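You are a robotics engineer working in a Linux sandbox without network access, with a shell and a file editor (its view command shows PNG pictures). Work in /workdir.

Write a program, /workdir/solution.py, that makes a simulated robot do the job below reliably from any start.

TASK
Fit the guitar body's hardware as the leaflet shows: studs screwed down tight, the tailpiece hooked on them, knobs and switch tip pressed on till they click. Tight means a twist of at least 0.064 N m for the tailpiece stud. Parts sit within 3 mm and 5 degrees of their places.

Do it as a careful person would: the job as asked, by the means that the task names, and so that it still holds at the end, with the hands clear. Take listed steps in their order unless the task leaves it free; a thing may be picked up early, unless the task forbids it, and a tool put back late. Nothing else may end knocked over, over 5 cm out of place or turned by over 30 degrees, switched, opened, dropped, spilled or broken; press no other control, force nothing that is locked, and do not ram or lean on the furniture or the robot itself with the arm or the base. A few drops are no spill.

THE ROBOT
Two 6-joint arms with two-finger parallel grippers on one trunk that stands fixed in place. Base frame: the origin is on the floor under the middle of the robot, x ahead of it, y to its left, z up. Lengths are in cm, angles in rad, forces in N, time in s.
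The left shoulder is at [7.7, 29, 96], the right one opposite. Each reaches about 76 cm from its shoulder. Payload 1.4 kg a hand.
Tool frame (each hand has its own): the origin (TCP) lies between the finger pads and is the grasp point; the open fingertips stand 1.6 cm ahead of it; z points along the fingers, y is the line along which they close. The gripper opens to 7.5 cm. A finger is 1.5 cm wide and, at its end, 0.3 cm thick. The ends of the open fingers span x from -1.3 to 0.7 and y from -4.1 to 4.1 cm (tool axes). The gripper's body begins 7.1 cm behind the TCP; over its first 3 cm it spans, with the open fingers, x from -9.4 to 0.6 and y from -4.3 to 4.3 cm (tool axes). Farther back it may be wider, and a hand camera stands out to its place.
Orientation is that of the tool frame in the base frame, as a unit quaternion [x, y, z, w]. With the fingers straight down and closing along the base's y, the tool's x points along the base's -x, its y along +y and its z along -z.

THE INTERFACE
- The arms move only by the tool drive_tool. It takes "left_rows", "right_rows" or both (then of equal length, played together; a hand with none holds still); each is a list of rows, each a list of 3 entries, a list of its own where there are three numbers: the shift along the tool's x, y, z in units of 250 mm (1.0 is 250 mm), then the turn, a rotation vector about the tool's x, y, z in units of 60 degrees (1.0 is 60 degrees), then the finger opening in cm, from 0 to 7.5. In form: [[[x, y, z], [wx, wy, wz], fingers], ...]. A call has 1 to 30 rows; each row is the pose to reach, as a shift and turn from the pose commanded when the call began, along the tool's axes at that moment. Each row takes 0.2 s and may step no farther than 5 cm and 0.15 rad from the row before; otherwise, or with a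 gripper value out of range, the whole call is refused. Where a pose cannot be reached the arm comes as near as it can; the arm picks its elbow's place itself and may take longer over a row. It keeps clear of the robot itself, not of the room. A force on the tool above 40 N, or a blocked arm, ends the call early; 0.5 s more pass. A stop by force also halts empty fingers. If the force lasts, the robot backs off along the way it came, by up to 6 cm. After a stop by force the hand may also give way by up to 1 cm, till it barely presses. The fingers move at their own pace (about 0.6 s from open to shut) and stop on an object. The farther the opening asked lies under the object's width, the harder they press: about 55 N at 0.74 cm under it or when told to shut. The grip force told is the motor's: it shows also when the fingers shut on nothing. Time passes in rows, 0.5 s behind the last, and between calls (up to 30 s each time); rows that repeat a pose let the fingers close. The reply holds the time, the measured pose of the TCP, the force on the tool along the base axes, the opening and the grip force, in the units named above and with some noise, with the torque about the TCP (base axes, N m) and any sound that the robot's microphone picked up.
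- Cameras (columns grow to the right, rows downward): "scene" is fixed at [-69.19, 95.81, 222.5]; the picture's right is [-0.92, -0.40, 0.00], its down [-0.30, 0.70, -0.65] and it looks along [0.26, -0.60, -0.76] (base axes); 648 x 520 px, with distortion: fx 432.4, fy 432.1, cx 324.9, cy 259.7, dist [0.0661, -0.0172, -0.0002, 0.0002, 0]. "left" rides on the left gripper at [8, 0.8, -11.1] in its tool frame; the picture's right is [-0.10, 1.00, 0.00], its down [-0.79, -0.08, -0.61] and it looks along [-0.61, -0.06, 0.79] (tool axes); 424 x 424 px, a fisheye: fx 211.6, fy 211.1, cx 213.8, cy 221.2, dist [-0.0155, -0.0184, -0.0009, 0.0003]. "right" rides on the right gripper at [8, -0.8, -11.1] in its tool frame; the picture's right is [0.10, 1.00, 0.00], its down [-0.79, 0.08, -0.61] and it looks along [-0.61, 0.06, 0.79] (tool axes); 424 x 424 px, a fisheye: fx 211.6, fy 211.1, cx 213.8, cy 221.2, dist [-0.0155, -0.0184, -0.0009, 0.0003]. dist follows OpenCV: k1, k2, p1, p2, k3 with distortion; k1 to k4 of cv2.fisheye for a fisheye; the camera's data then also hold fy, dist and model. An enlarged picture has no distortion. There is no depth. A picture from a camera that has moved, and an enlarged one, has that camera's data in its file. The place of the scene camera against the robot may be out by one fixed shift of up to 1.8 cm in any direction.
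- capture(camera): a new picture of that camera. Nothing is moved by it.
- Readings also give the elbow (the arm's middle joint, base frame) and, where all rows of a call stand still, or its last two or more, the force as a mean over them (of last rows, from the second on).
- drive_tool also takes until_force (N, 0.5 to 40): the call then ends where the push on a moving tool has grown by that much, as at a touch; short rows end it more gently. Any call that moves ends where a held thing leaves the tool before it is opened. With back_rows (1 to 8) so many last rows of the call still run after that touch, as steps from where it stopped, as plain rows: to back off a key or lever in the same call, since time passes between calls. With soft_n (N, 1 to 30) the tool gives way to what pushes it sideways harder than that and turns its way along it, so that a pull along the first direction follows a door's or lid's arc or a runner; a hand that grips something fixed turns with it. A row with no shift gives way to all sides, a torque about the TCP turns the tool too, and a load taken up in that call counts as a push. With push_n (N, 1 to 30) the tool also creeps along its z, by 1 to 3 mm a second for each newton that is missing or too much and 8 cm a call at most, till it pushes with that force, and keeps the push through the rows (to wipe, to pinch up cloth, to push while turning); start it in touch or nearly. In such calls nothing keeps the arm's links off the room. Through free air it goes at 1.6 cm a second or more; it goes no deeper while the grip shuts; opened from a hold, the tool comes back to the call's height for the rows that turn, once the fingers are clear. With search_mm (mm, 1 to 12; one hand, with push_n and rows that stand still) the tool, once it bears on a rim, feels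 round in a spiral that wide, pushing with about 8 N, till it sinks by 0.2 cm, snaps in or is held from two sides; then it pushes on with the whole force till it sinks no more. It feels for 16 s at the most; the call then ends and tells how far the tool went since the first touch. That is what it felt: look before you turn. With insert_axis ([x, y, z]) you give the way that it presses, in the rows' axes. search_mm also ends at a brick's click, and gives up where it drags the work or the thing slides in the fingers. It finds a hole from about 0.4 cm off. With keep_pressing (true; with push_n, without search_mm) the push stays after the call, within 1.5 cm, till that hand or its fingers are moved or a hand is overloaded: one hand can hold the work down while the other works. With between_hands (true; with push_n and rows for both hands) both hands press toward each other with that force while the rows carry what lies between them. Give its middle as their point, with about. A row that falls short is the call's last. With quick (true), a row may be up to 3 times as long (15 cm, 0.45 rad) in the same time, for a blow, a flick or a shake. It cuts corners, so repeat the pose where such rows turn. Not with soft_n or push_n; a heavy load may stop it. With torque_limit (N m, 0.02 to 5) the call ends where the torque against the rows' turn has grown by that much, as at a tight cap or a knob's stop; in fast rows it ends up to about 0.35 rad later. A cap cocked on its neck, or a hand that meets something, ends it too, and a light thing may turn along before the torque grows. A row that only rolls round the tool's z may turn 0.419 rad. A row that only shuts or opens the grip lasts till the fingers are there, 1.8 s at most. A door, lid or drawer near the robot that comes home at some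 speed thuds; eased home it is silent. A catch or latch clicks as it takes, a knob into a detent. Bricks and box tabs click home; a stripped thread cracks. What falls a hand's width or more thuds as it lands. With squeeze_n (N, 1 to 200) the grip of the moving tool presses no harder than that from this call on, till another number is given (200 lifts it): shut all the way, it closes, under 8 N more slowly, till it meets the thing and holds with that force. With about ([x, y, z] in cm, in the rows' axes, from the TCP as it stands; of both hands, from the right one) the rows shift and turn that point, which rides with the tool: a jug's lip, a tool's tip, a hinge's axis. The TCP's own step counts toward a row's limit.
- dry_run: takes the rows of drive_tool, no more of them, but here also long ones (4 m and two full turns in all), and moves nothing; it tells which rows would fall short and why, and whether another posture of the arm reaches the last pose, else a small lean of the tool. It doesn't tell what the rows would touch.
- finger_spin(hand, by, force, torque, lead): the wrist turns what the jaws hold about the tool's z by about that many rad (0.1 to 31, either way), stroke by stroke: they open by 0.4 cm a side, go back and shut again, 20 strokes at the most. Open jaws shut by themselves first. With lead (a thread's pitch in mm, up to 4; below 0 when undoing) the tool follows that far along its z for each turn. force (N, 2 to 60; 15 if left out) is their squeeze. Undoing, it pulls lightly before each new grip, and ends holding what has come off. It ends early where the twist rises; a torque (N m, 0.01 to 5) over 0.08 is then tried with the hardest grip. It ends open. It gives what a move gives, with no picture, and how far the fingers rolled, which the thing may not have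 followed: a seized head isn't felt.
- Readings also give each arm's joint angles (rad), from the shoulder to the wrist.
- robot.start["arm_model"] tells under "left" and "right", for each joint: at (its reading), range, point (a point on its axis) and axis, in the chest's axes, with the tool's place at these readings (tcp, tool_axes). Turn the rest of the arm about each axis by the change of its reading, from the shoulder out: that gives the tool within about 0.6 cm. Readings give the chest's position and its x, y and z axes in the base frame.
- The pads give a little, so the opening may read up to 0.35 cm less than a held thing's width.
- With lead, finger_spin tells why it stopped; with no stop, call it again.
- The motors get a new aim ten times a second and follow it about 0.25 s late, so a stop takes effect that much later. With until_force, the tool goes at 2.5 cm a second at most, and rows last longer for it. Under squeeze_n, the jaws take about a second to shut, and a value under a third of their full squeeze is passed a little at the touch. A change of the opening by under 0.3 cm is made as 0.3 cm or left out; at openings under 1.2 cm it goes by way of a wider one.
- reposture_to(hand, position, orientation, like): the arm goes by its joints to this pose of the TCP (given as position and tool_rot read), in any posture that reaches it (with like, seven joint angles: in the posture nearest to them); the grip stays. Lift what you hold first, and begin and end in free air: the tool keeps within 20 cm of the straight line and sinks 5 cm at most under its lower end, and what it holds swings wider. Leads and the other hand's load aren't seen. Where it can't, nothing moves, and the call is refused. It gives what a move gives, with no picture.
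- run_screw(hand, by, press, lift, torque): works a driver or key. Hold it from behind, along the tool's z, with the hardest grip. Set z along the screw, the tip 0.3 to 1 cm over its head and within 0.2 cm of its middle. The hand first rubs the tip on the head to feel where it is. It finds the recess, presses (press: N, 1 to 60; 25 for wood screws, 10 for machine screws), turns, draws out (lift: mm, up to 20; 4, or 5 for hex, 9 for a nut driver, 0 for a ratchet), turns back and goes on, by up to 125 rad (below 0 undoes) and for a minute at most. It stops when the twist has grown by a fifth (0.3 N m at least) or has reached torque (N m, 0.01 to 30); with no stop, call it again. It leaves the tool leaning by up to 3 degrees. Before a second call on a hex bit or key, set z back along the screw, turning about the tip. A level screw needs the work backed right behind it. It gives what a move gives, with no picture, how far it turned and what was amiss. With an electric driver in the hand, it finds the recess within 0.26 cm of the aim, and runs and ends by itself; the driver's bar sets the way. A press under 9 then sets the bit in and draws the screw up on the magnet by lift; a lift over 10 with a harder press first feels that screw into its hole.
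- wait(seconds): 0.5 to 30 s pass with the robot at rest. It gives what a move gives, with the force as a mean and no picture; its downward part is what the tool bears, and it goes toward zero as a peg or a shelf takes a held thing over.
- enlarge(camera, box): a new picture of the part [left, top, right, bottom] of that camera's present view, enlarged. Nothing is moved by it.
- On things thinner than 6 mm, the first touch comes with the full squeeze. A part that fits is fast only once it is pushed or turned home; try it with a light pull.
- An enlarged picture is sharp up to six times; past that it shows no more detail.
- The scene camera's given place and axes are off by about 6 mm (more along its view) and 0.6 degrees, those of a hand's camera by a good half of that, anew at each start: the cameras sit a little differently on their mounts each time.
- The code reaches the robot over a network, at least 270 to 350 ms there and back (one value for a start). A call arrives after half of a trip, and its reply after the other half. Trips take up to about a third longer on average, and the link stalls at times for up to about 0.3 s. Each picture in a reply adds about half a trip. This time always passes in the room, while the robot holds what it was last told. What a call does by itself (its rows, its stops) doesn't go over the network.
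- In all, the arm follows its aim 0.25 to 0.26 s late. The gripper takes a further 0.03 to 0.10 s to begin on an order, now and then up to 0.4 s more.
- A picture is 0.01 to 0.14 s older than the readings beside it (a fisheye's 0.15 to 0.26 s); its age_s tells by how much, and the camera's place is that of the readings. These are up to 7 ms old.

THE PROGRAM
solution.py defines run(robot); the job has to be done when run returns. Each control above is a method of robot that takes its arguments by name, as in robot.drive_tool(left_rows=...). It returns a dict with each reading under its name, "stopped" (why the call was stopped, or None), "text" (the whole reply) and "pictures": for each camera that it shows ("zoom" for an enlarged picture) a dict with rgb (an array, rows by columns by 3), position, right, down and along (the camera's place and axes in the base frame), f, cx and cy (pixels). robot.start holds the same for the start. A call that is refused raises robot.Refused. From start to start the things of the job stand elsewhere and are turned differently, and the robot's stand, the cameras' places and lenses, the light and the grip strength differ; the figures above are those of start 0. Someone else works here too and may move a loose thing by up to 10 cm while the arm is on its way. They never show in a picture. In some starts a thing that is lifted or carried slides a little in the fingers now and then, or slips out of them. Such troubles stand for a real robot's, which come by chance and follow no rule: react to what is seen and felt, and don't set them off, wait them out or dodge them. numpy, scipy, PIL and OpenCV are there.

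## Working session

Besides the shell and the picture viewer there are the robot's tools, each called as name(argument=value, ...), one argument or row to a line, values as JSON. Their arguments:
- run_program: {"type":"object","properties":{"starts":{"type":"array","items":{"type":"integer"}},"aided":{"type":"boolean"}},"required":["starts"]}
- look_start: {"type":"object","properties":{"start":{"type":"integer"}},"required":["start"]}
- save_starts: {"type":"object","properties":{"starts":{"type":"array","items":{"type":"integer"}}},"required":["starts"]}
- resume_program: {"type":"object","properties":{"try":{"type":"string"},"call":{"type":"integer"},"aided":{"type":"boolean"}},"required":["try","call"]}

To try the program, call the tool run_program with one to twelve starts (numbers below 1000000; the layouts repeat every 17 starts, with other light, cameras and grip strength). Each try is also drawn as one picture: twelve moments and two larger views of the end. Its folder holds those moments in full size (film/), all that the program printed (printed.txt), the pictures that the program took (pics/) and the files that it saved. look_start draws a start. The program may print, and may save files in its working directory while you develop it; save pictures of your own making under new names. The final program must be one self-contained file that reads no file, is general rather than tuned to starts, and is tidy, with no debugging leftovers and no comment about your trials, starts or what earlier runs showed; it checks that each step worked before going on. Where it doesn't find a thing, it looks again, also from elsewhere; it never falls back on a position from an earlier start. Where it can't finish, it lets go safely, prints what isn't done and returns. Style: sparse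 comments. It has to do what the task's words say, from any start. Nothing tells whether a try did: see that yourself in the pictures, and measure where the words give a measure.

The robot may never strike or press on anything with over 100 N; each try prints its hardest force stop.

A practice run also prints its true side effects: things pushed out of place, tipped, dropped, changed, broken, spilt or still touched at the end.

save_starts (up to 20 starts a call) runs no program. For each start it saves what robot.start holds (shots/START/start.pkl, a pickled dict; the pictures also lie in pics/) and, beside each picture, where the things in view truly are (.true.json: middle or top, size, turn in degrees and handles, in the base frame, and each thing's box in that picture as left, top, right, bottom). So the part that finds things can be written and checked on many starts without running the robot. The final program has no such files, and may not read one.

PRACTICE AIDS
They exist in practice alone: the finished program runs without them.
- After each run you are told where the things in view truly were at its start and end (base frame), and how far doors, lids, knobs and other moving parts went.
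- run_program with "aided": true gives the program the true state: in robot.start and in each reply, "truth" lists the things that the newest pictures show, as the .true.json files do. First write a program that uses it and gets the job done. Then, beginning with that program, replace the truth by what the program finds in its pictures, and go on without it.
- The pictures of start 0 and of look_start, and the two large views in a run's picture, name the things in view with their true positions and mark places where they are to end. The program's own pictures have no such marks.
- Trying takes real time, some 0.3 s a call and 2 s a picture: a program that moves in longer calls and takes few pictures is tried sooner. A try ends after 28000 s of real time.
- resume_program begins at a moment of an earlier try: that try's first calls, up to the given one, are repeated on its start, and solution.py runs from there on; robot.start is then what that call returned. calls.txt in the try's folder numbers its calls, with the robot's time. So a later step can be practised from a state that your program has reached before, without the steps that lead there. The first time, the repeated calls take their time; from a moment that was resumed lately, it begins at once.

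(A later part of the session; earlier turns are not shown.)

resume_program(
  try="025_start1",
  call=508,
  aided=true,
)

```text
start 1: the program ran to its end; ended at 1254 s after 106 calls; force stops 0; side effects: none; picture: runs/026_start1/film.png
truly, at the start (base frame, cm): soapbar pickup middle [63.1, -24.6, 75.1], turned 21.0 degrees; soapbar pickup middle [50.7, -27.2, 75.1], turned 137.0 degrees; tailpiece middle [41.5, 24.1, 77.0], turned -90.0 degrees; bridge middle [41.5, 29.5, 76.9], turned -90.0 degrees; tailpiece stud middle [26.8, 34.4, 74.6], turned -17.0 degrees; tailpiece stud middle [54.8, 18.3, 74.6], turned 78.0 degrees; control knob middle [20.1, -29.7, 75.8], turned -39.0 degrees; control knob middle [30.0, -36.2, 75.4], turned 64.0 degrees; control knob middle [41.1, -28.6, 74.8], turned -173.0 degrees; switch tip middle [40.4, -22.8, 74.4], turned 96.0 degrees; knob board middle [23.4, -29.4, 74.8], turned -89.0 degrees; guitar body middle [34.5, -2.0, 77.3], turned -90.0 degrees; parts board middle [35.0, 27.0, 75.1], turned -90.0 degrees; leaflet middle [69.3, 4.1, 87.3], turned -94.0 degrees
truly, at the end (base frame, cm): soapbar pickup middle [63.1, -24.6, 75.1], turned 21.0 degrees; soapbar pickup middle [34.5, -11.2, 78.3], turned 91.0 degrees; tailpiece middle [34.4, 7.8, 79.1], turned -88.0 degrees; bridge middle [34.5, 2.2, 79.7], turned -90.0 degrees; tailpiece stud middle [30.4, 6.8, 78.6], turned 144.0 degrees; tailpiece stud middle [38.6, 6.8, 78.6], turned 96.0 degrees; control knob middle [20.1, -29.7, 75.8], turned -39.0 degrees; control knob middle [30.0, -36.2, 75.4], turned 64.0 degrees; control knob middle [41.1, -28.6, 74.8], turned -173.0 degrees; guitar body middle [34.5, -2.0, 77.3], turned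 -90.0 degrees; knob board middle [23.4, -29.4, 74.8], turned -89.0 degrees; parts board middle [35.0, 27.0, 75.1], turned -90.0 degrees; leaflet middle [69.3, 4.1, 87.3], turned -94.0 degrees; bass ukulele neck middle [24.0, -69.5, 75.4], turned -90.0 degrees
69  0.466  0.865] [-4.9  7.6  3.3]
8 [-0.045  0.793  0.063  2.952  0.473  0.935] [-4.   8.   2.7]
in sight True 0.6 [-0.008 -0.116 -0.032 -0.108  0.005 -0.057] | fit 0.51 [-0.008 -0.006  0.002 -0.078 -0.234  0.068] | at [-0.042  9.814  0.096] z [ 0.005 -0.052  0.999] h 1.1
free sight True 0.55 [ 0.074  0.22   0.033  0.309 -0.175  0.198] | fit 0.59 [-0.047 -0.144 -0.081 -2.562 -0.786  0.799] | at [-0.034  9.839  0.105] z [-0.01  -0.014  1.   ] h 1.9
[([-0.1, 9.75, 0.7], -88.0, 1)]
side sight True 0.46 [ 0.061  0.071  0.035 -0.083  0.146 -0.256] | fit 0.63 [-0.014  0.035  0.003  0.639  0.977 -0.24 ] | at [-0.06   9.881  0.108] z [ 0.007 -0.025  1.   ] h 1.6
side sight True 0.47 [-0.056 -0.075  0.034  0.183  0.064 -0.287] | fit 0.58 [-0.02   0.006 -0.014  0.046  0.588  1.007] | at [-0.061  9.845  0.091] z [ 0.    -0.015  1.   ] h 2.9
checkpoint tp call 555 t 1161.8
br hover sight True 0.98 [ 0.012  0.08  -0.029  0.063 -0.154 -0.106] | fit 0.56 [ 0.054 -0.09   0.007 -0.367 -0.392 -0.074] | at [ 7.089 31.469 -2.072] z [-0.006  0.019  1.   ] h -0.1
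br low sight True 0.95 [ 0.009 -0.001  0.041 -0.076 -0.111 -0.027] | fit 0.53 [-0.046 -0.027  0.048 -0.006  0.095 -0.229] | at [ 7.042 31.442 -2.024] z [-0.004  0.02   1.   ] h -0.4
off [ 0.007  0.021  0.005 -0.159 -0.286  0.064]
width 1.31 29.7
br shut sight True 0.96 [-0.035  0.006 -0.009  0.042  0.    -0.027] | fit 0.57 [-0.07   0.032  0.039  2.45   0.464  0.163] | at [ 6.967 31.499 -1.985] z [ 0.004 -0.023  1.   ] h -0.2
G [0.404 0.023 1.757] [-0.185 -0.027 -0.982]
br over sight True 0.5 [ 0.133  0.152 -0.004 -0.056  0.069  0.265] | fit 0.62 [-0.     0.006  0.012  0.081  0.213  0.012] | at [-0.406  4.019  3.58 ] z [ 0.008 -0.012  1.   ] h -0.5
br near sight True 0.55 [-0.144 -0.112  0.054  0.116  0.082 -0.244] | fit 0.59 [-0.007 -0.003  0.003 -0.028 -0.2   -0.015] | at [0.187 4.294 1.93 ] z [-0.001  0.001  1.   ] h 1.0
False [-0.028 -0.032 -0.093 -0.322  0.503 -0.42 ]
checkpoint brabove call 591 t 1218.1
False 1.55 [-0.006  0.048  1.542 -0.214  0.575  0.132] [-1.3 -0.3  1.6] 599
False 1.3 [-0.04  -0.037  1.3   -0.199  0.696 -0.128] [ 4.2 -3.1 -1.9] 607
0.9 [-0.043  0.01   0.905 -0.185  0.473  0.135] [ 1.3 -1.2  2.2]
0.6 [-0.042  0.01   0.803  0.086  0.061 -0.03 ] [ 1.  -0.7  4.2]
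free sight True 0.51 [ 0.052  0.036  0.017 -0.025  0.076  0.087] | fit 0.6 [ 0.032 -0.008 -0.099  0.98  -0.26   0.084] | at [0.012 4.228 0.782] z [-0.004 -0.017  1.   ] h 0.1
[([0.0, 4.15, 1.3], -90.0, 0)]
checkpoint br call 614 t 1252.7
```

```bash
cd /workdir; head -c 2000 runs/026_start1/printed.txt | sed 's/sight True//'
```

```text
False 10.5 [ 0.037  1.55   0.033 -0.553 -0.113 -0.033] [-0.9  2.   0.8] 514
y  0.65 [-0.018 -0.11  -0.017 -0.165  0.027 -0.015] | fit 0.59 [ 0.004  0.008 -0.002 -0.031 -0.119  0.156] | at [ 0.06  10.583  0.048] z [-0.004  0.007  1.   ] h 0.1
False 10.0 [ 0.061  1.096  0.06  -0.259 -0.112  0.049] [-5.5  4.2  1.2] 523
y  0.61 [ 0.012  0.041  0.01   0.019  0.042 -0.084] | fit 0.56 [-0.012 -0.002 -0.001 -0.073  0.379 -0.076] | at [0.034 9.961 0.049] z [0.004 0.006 1.   ] h 0.0
False 9.6 [ 0.002  0.926  0.049  0.228 -0.243  0.085] [-0.6  3.1  2.4] 532
y  0.62 [-0.014 -0.08   0.025 -0.134  0.022 -0.051] | fit 0.56 [-0.028  0.     0.024 -0.229  0.456 -0.007] | at [-0.017  9.918  0.048] z [ 0.004 -0.002  1.   ] h 0.1
9 [-0.03   0.965  0.063  1.964  0.154  0.043] [-3.6  4.6  1.5]
8.5 [-0.036  0.857  0.08   2.169  0.466  0.865] [-4.9  7.6  3.3]
8 [-0.045  0.793  0.063  2.952  0.473  0.935] [-4.   8.   2.7]
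in  0.6 [-0.008 -0.116 -0.032 -0.108  0.005 -0.057] | fit 0.51 [-0.008 -0.006  0.002 -0.078 -0.234  0.068] | at [-0.042  9.814  0.096] z [ 0.005 -0.052  0.999] h 1.1
free  0.55 [ 0.074  0.22   0.033  0.309 -0.175  0.198] | fit 0.59 [-0.047 -0.144 -0.081 -2.562 -0.786  0.799] | at [-0.034  9.839  0.105] z [-0.01  -0.014  1.   ] h 1.9
[([-0.1, 9.75, 0.7], -88.0, 1)]
side  0.46 [ 0.061  0.071  0.035 -0.083  0.146 -0.256] | fit 0.63 [-0.014  0.035  0.003  0.639  0.977 -0.24 ] | at [-0.06   9.881  0.108] z [ 0.007 -0.025  1.   ] h 1.6
side  0.47 [-0.056 -0.075  0.034  0.183  0.064 -0.287] | fit 0.58 [-0.02   0.006 -0.014  0.046  0.588  1.007] | at [-0.061  9.845  0.091] z [ 0.    -0.015  1.   ] h 2.9
checkpoint tp call 555 t 1161.8
br hover  0.98 [ 0.012  0.08  -0.029  0.063 -0.154 -0.106] | fit 0.56 [ 0.054 -0.09   0.007 -0.367 -0.392 -0.074] | at [ 7.089 31.469 -2.072] z [-0.006  0.019  1.   ] h -0.1
br low  0.95 [ 0.009 -0.001  0.041 -0.076 -0.111 -0.027] | fit 0.53 [-0.046 -0.027  0.048
```

View /workdir/runs/026_start1/show0.png

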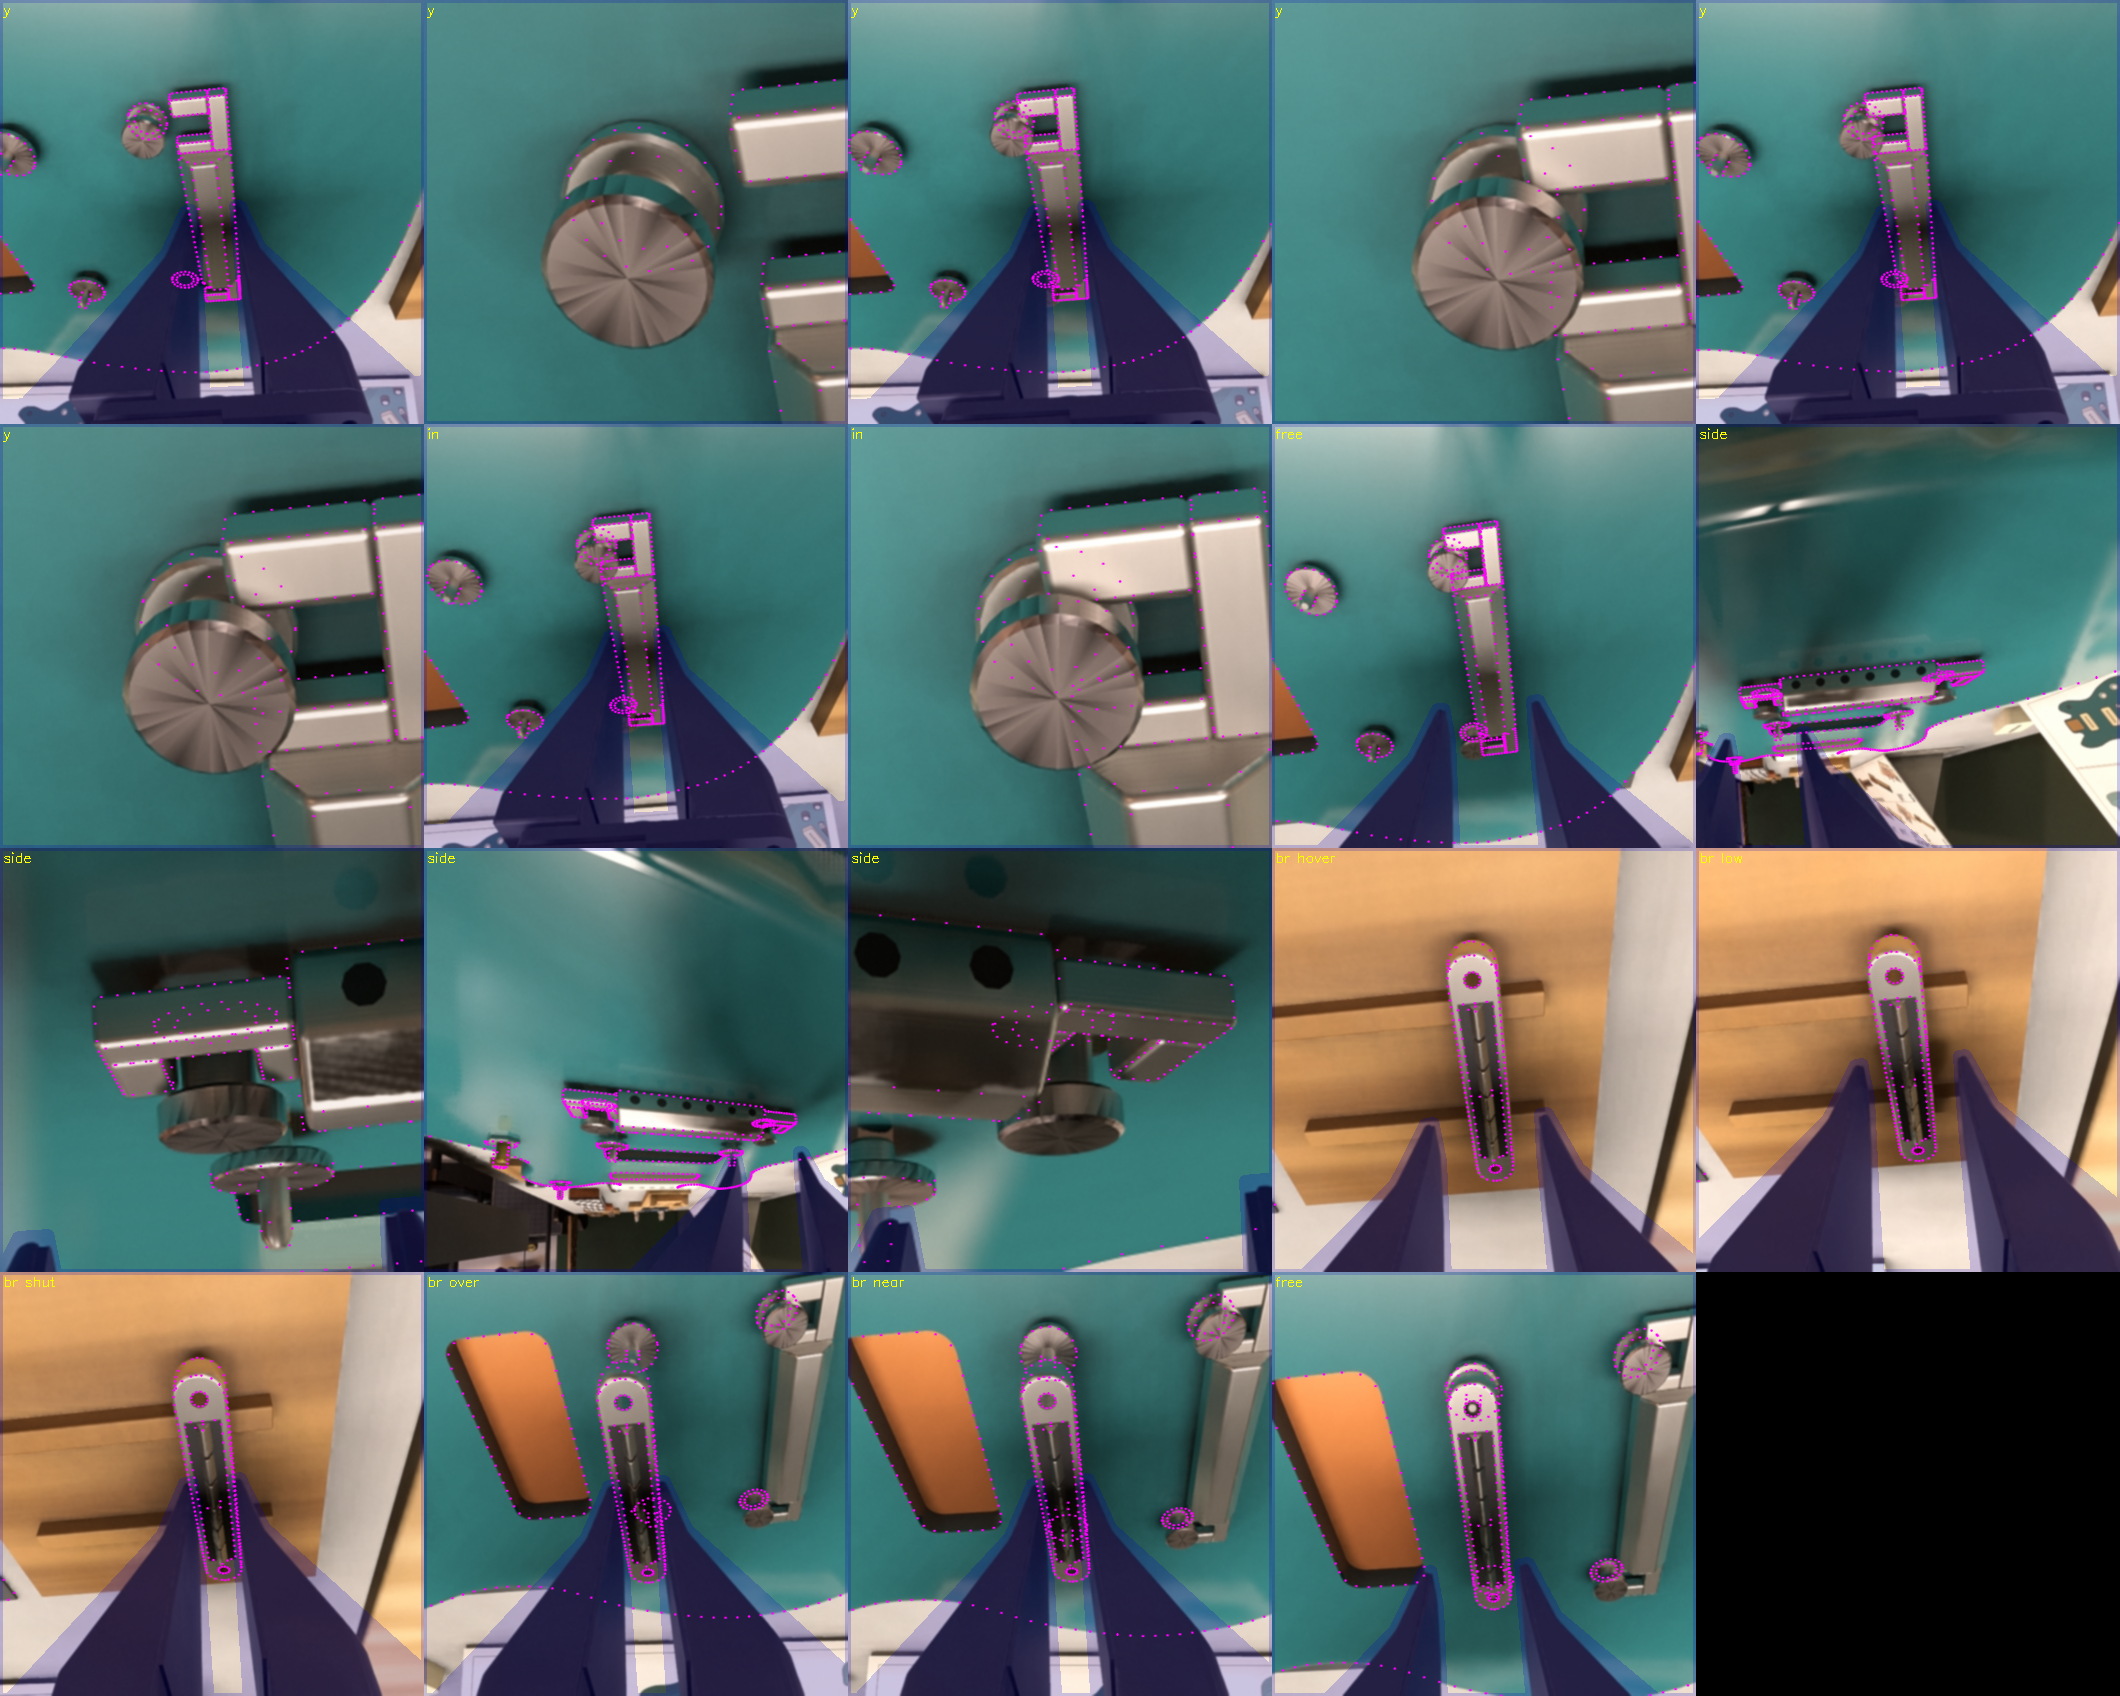

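```bash
cd /workdir && ls src dev runs | head -100 && wc -l src/* dev/*.py && cat src/a_geom.py src/b_shape.py src/c_body.py
```

```text
dev:
S.py
a2.py
a3.py
ba.py
ba2.pkl
ba2.py
ba3.pkl
ba3.py
ba4.py
ba4_15.pkl
ba4_2.pkl
ba5.py
build.py
db.py
det.pkl
det.py
e1.py
e10.py
e11.py
e12.py
e13.py
e14.py
e15.py
e16.py
e17.py
e18.py
e19.py
e2.py
e3.py
e4.py
e5.py
e6.py
e7.py
e8.py
e9.py
fing.py
fr.npy
hz.py
ke.py
ke2.py
kin.py
lib0.py
lib1.py
m.png
m2.png
mkol.py
mont.py
mt.py
ol.py
outline.npy
pf.py
plot.py
side.py
t1.py
t2.py
views.pkl
vis0.py

runs:
002_start1
003_start1
004_start1
005_start1
006_start2
007_start2
008_start15
008_start2
009_start2
010_start1
010_start2
010_start3
010_start4
011_start1
012_start1
013_start1
014_start1
015_start1
016_start1
017_start1
018_start1
019_start1
020_start1
021_start1
022_start1
023_start1
024_start1
025_start1
026_start1

src:
a_geom.py
b_shape.py
c_body.py
d_shot.py
e_chain.py
f_arm.py
g_sight.py
h_parts.py
    82 src/a_geom.py
   128 src/b_shape.py
    53 src/c_body.py
   161 src/d_shot.py
   134 src/e_chain.py
   175 src/f_arm.py
    99 src/g_sight.py
    81 src/h_parts.py
   102 src/i_work.py
     2 dev/S.py
     7 dev/a2.py
    18 dev/a3.py
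    95 dev/ba.py
    39 dev/ba2.py
    27 dev/ba3.py
    17 dev/ba4.py
    45 dev/ba5.py
     9 dev/build.py
    18 dev/db.py
    16 dev/det.py
    19 dev/e1.py
    21 dev/e10.py
    23 dev/e11.py
    10 dev/e12.py
    23 dev/e13.py
    23 dev/e14.py
    16 dev/e15.py
    26 dev/e16.py
    32 dev/e17.py
    18 dev/e18.py
    27 dev/e19.py
    18 dev/e2.py
    16 dev/e3.py
    20 dev/e4.py
    21 dev/e5.py
    25 dev/e6.py
    22 dev/e7.py
    23 dev/e8.py
    13 dev/e9.py
    43 dev/fing.py
   153 dev/hz.py
    21 dev/ke.py
    18 dev/ke2.py
    25 dev/kin.py
    67 dev/lib0.py
   104 dev/lib1.py
    10 dev/mkol.py
    10 dev/mont.py
    11 dev/mt.py
    13 dev/ol.py
    26 dev/pf.py
    11 dev/plot.py
    19 dev/side.py
     6 dev/t1.py
    20 dev/t2.py
    31 dev/vis0.py
  2292 total
"""Fits the hardware of a guitar body with two soft arms and their hand cameras.

Everything is planned in the body's frame (cm): z is up and zero on the body's top face,
y runs from the neck to the tail.
"""
import copy

import cv2
import numpy as np
from scipy.interpolate import CubicSpline
from scipy.spatial.transform import Rotation

inv, norm = np.linalg.inv, np.linalg.norm
X, Y, Z = np.eye(3)
DOWN = np.diag([-1.0, 1.0, -1.0])


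class Trouble(Exception):
    """A step went wrong and may be tried again."""


# ---------------------------------------------------------------- geometry

def rot(v):
    return cv2.Rodrigues(np.asarray(v, float))[0]


def turn(axis, degrees):
    return rot(np.radians(degrees) * axis)


def log(R):
    return Rotation.from_matrix(R).as_rotvec()


def unit(v):
    v = np.asarray(v, float)
    return v / np.maximum(norm(v, axis=-1, keepdims=True), 1e-12)


def pose(p=(0, 0, 0), R=np.eye(3)):
    T = np.eye(4)
    T[:3, :3], T[:3, 3] = R, p
    return T


def apply(T, P):
    return np.asarray(P, float) @ T[:3, :3].T + T[:3, 3]


def moved(T, x, pivot=None):
    """T shifted by x[:3] and turned by x[3:] about the pivot, both in outer axes."""
    c = T[:3, 3] if pivot is None else pivot
    R = rot(x[3:])
    return pose(c + R @ (T[:3, 3] - c) + x[:3], R @ T[:3, :3])


def gap(A, B):
    """The shift and turn that take pose A to pose B."""
    return np.r_[B[:3, 3] - A[:3, 3], log(B[:3, :3] @ A[:3, :3].T)]


def swing(a, b):
    """The smallest rotation that takes direction a to direction b."""
    c = np.cross(a, b)
    if norm(c) < 1e-9:
        return np.eye(3) if np.dot(a, b) > 0 else rot(np.pi * unit(np.cross(a, [1, 2, 3])))
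    return rot(unit(c) * np.arctan2(norm(c), np.dot(a, b)))


def angle(a, b):
    return np.degrees(np.arccos(np.clip(unit(a) @ unit(b), -1, 1)))


def heading(v):
    return np.degrees(np.arctan2(v[1], v[0]))


def level(degrees):
    return turn(Z, degrees) @ X


# ---------------------------------------------------------------- shapes
# edges(eye) gives the visible edge samples of a shape as an array of (point, tangent, outward).

def ring(r, z, n):
    a = (np.arange(n) + 0.5) * 2 * np.pi / n
    out = np.c_[np.cos(a), np.sin(a), 0 * a]
    return np.stack([r * out + z * Z, np.cross(Z, out), out], 1)


def stroke(a, b, out, step):
    a, b = np.asarray(a, float), np.asarray(b, float)
    n = max(1, round(norm(b - a) / step))
    points = a + (b - a) * ((np.arange(n) + 0.5) / n)[:, None]
    return np.stack([points, np.tile(unit(b - a), (n, 1)), np.tile(out, (n, 1))], 1)


def loop(corners, z, step):
    """Samples along a polygon that runs anticlockwise."""
    c = np.c_[corners, np.full(len(corners), z)]
    return np.vstack([stroke(a, b, unit(np.cross(b - a, Z)), step) for a, b in zip(c, np.roll(c, -1, 0))])


def rounded(length, width, r, n=4):
    a = np.concatenate([(k + np.linspace(0, 1, n + 1 if r else 1)) * np.pi / 2 for k in range(4)])
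    centres = np.repeat([[1, 1], [-1, 1], [-1, -1], [1, -1]], len(a) // 4, 0) * [length / 2 - r, width / 2 - r]
    points = centres + r * np.c_[np.cos(a), np.sin(a)]
    return points[norm(points - np.roll(points, 1, 0), axis=1) > 1e-6]


class Solid:
    def unhidden(self, samples, eye):
        steps = np.geomspace(0.03, self.span, 24)[:, None]
        points = samples[:, None, 0] + unit(eye - samples[:, 0])[:, None] * steps
        return samples[~self.inside(points).any(1)]

    def edges(self, eye):
        return self.unhidden(self.all_edges(eye), eye)


class Lathe(Solid):
    """A solid of revolution about z; the profile is a list of (radius, z) with rising z."""

    def __init__(self, profile, rims, step=0.12):
        self.r, self.z = np.array(profile, float).T
        self.step = step
        self.rims = np.vstack([ring(r, z, max(8, round(2 * np.pi * r / step))) for r, z in rims])
        self.rims[:, 2] += np.sign(self.rims[:, :1, 2] - self.z.mean()) * Z
        self.span = np.hypot(2 * self.r.max(), np.ptp(self.z))
        self.points = np.vstack([ring(r, z, 16)[:, 0] for r, z in profile])

    def inside(self, P):
        return (norm(P[..., :2], axis=-1) < np.interp(P[..., 2], self.z, self.r, 0, 0) - 0.005)

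    def all_edges(self, eye):
        found = [self.rims]
        for r0, z0, r1, z1 in zip(self.r, self.z, self.r[1:], self.z[1:]):
            if z1 - z0 > 0.08:
                cos = (r0 + (r1 - r0) / (z1 - z0) * (eye[2] - z0)) / (norm(eye[:2]) + 1e-9)
                for side in (-1, 1) if abs(cos) < 0.95 else ():
                    out = level(heading(eye) + side * np.degrees(np.arccos(cos)))
                    found.append(stroke(r0 * out + z0 * Z, r1 * out + z1 * Z, out, self.step))
        return np.vstack(found)


class Prism(Solid):
    """A convex polygon drawn up from z0 to z1."""

    def __init__(self, corners, z0, z1, step=0.3, foot=True):
        corners = np.asarray(corners, float)
        self.z0, self.z1 = z0, z1
        self.rims = np.vstack([loop(corners, z, step) + [[0, 0, 0], [0, 0, 0], [0, 0, up]]
                               for z, up in ((z1, 1), (z0, -1))[:1 + foot]])
        self.corners, self.step = corners, step
        self.normals = unit((np.roll(corners, -1, 0) - corners) @ [[0, -1], [1, 0]])
        self.limits = (self.normals * corners).sum(1)
        self.points = np.vstack([np.c_[corners, np.full(len(corners), z)] for z in (z0, z1)])
        self.span = norm(np.ptp(self.points, axis=0))

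    def inside(self, P):
        within = (P[..., :2] @ self.normals.T < self.limits - 0.005).all(-1)
        return within & (P[..., 2] > self.z0 + 0.005) & (P[..., 2] < self.z1 - 0.005)

    def all_edges(self, eye):
        front = self.normals @ eye[:2] > self.limits
        sides = [stroke(np.r_[self.corners[i], self.z0], np.r_[self.corners[i], self.z1],
                        np.r_[self.normals[i] + self.normals[i - 1], 0], self.step)
                 for i in np.flatnonzero(front != np.roll(front, 1))]
        return np.vstack([self.rims] + sides)


class Group(Solid):
    def __init__(self, *solids, marks=np.zeros((0, 3, 3))):
        self.solids, self.marks = solids, marks
        self.points = np.vstack([s.points for s in solids])
        self.span = norm(np.ptp(self.points, axis=0))

    def inside(self, P):
        return np.any([s.inside(P) for s in self.solids], 0)

    def all_edges(self, eye):
        return np.vstack([s.all_edges(eye) for s in self.solids] + [self.marks])


class Placed(Solid):
    def __init__(self, solid, T):
        self.solid, self.T, self.back = solid, T, inv(T)
        self.points, self.span = apply(T, solid.points), solid.span

    def inside(self, P):
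        return self.solid.inside(apply(self.back, P))

    def all_edges(self, eye):
        return carried(self.T, self.solid.all_edges(apply(self.back, eye)))


def block(low, high, step=0.15):
    centre, size = np.add(low, high) / 2, np.abs(np.subtract(high, low))
    return Prism(rounded(size[0], size[1], 0) + centre[:2], low[2], high[2], step)


def carried(T, samples):
    return samples @ T[:3, :3].T + [T[:3, 3], [0, 0, 0], [0, 0, 0]]


def shifted(samples, at):
    return samples + [np.r_[at, 0][:3], [0, 0, 0], [0, 0, 0]]


# ---------------------------------------------------------------- the guitar body

TABLE, MAT = -4.4, -4.2
CAVITIES = np.array([[0, -9.22], [0, -0.40]])
POSTS = np.array([[-3.715, 4.216], [3.715, 4.216]])
BUSHINGS = np.array([[4.113, 8.828], [-4.113, 8.828]])
POTS = np.array([[-9.44, 1.856], [-11.237, 7.423], [-9.63, 12.835]])
SWITCH = np.array([-9.022, -12.539])
OUTLINE = np.array([
#OUTLINE#
])

POST = Lathe([(0.8, 0.45), (0.8, 0.72), (0.2, 0.72), (0.2, 1.52), (0.1, 1.68)], [(0.8, 0.72)], 0.25)
BUSHING = Lathe([(0.625, 0), (0.625, 0.12)], [(0.625, 0.12), (0.42, 0.12)], 0.2)
POT = Group(Prism(ring(0.72, 0, 6)[:, 0, :2] @ turn(Z, 30)[:2, :2], 0, 0.3, 0.3, foot=False),
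            Lathe([(0.3, 0.3), (0.3, 1.52), (0.2, 1.65)], [(0.2, 1.65)], 0.25))
LEVER = Lathe([(0.8, 0), (0.8, 0.2), (0.5, 0.2), (0.5, 0.8), (0.175, 0.8), (0.175, 1.75), (0.1, 1.9)],
              [(0.8, 0.18), (0.48, 0.8)], 0.25)


class Body:
    def __init__(self):
        curve = CubicSpline(np.arange(len(OUTLINE)), np.c_[OUTLINE, np.zeros(len(OUTLINE))])
        t = np.arange(0, len(OUTLINE) - 1, 0.25)
        self.rim, self.along = curve(t), unit(curve(t, 1))
        self.out = np.cross(self.along, Z)
        self.fittings = [(at, shape) for places, shape in
                         ((POSTS, POST), (BUSHINGS, BUSHING), (POTS, POT), ([SWITCH], LEVER)) for at in places]
        self.cavities = [shifted(loop(rounded(8.71, 3.6, 0.72, 2), 0, 0.5), at) * [[1], [1], [-1]] for at in CAVITIES]
        self.mat = loop(rounded(32, 40, 0), MAT, 1.2)
        self.plan = np.zeros((400, 480), np.uint8)
        cv2.fillPoly(self.plan, [np.round(self.rim[:, 1::-1] * 10 + [240, 200]).astype(np.int32)], 1)

    def covers(self, P):
        i = np.clip(np.round(P[..., :2] * 10 + [200, 240]).astype(int), 0, [399, 479])
        return self.plan[i[..., 0], i[..., 1]] > 0

    def outline(self, eye, radius=0.45):
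        """The skyline of the rounded top edge, where the wall faces away from the eye."""
        view = self.rim - radius * (self.out + Z) - eye
        away = (view * self.out).sum(1)
        normal = unit(self.out * -view[:, 2:] + Z * away[:, None])
        samples = np.stack([view + eye + radius * normal, self.along, normal], 1)
        return samples[(away > 0.5) & ~self.covers(self.rim + unit(view * [1, 1, 0]) * 1.5)]

    def edges(self, eye):
        toward = eye - self.mat[:, 0]
        rise = np.linspace(0.3, -MAT + 0.6, 6)[:, None, None] / toward[:, 2:]
        mat = self.mat[~self.covers(self.mat[:, 0] + toward * rise).any(0)]
        fittings = [shifted(shape.edges(eye - np.r_[at, 0]), at) for at, shape in self.fittings]
        return np.vstack([self.outline(eye), mat] + self.cavities + fittings)
```

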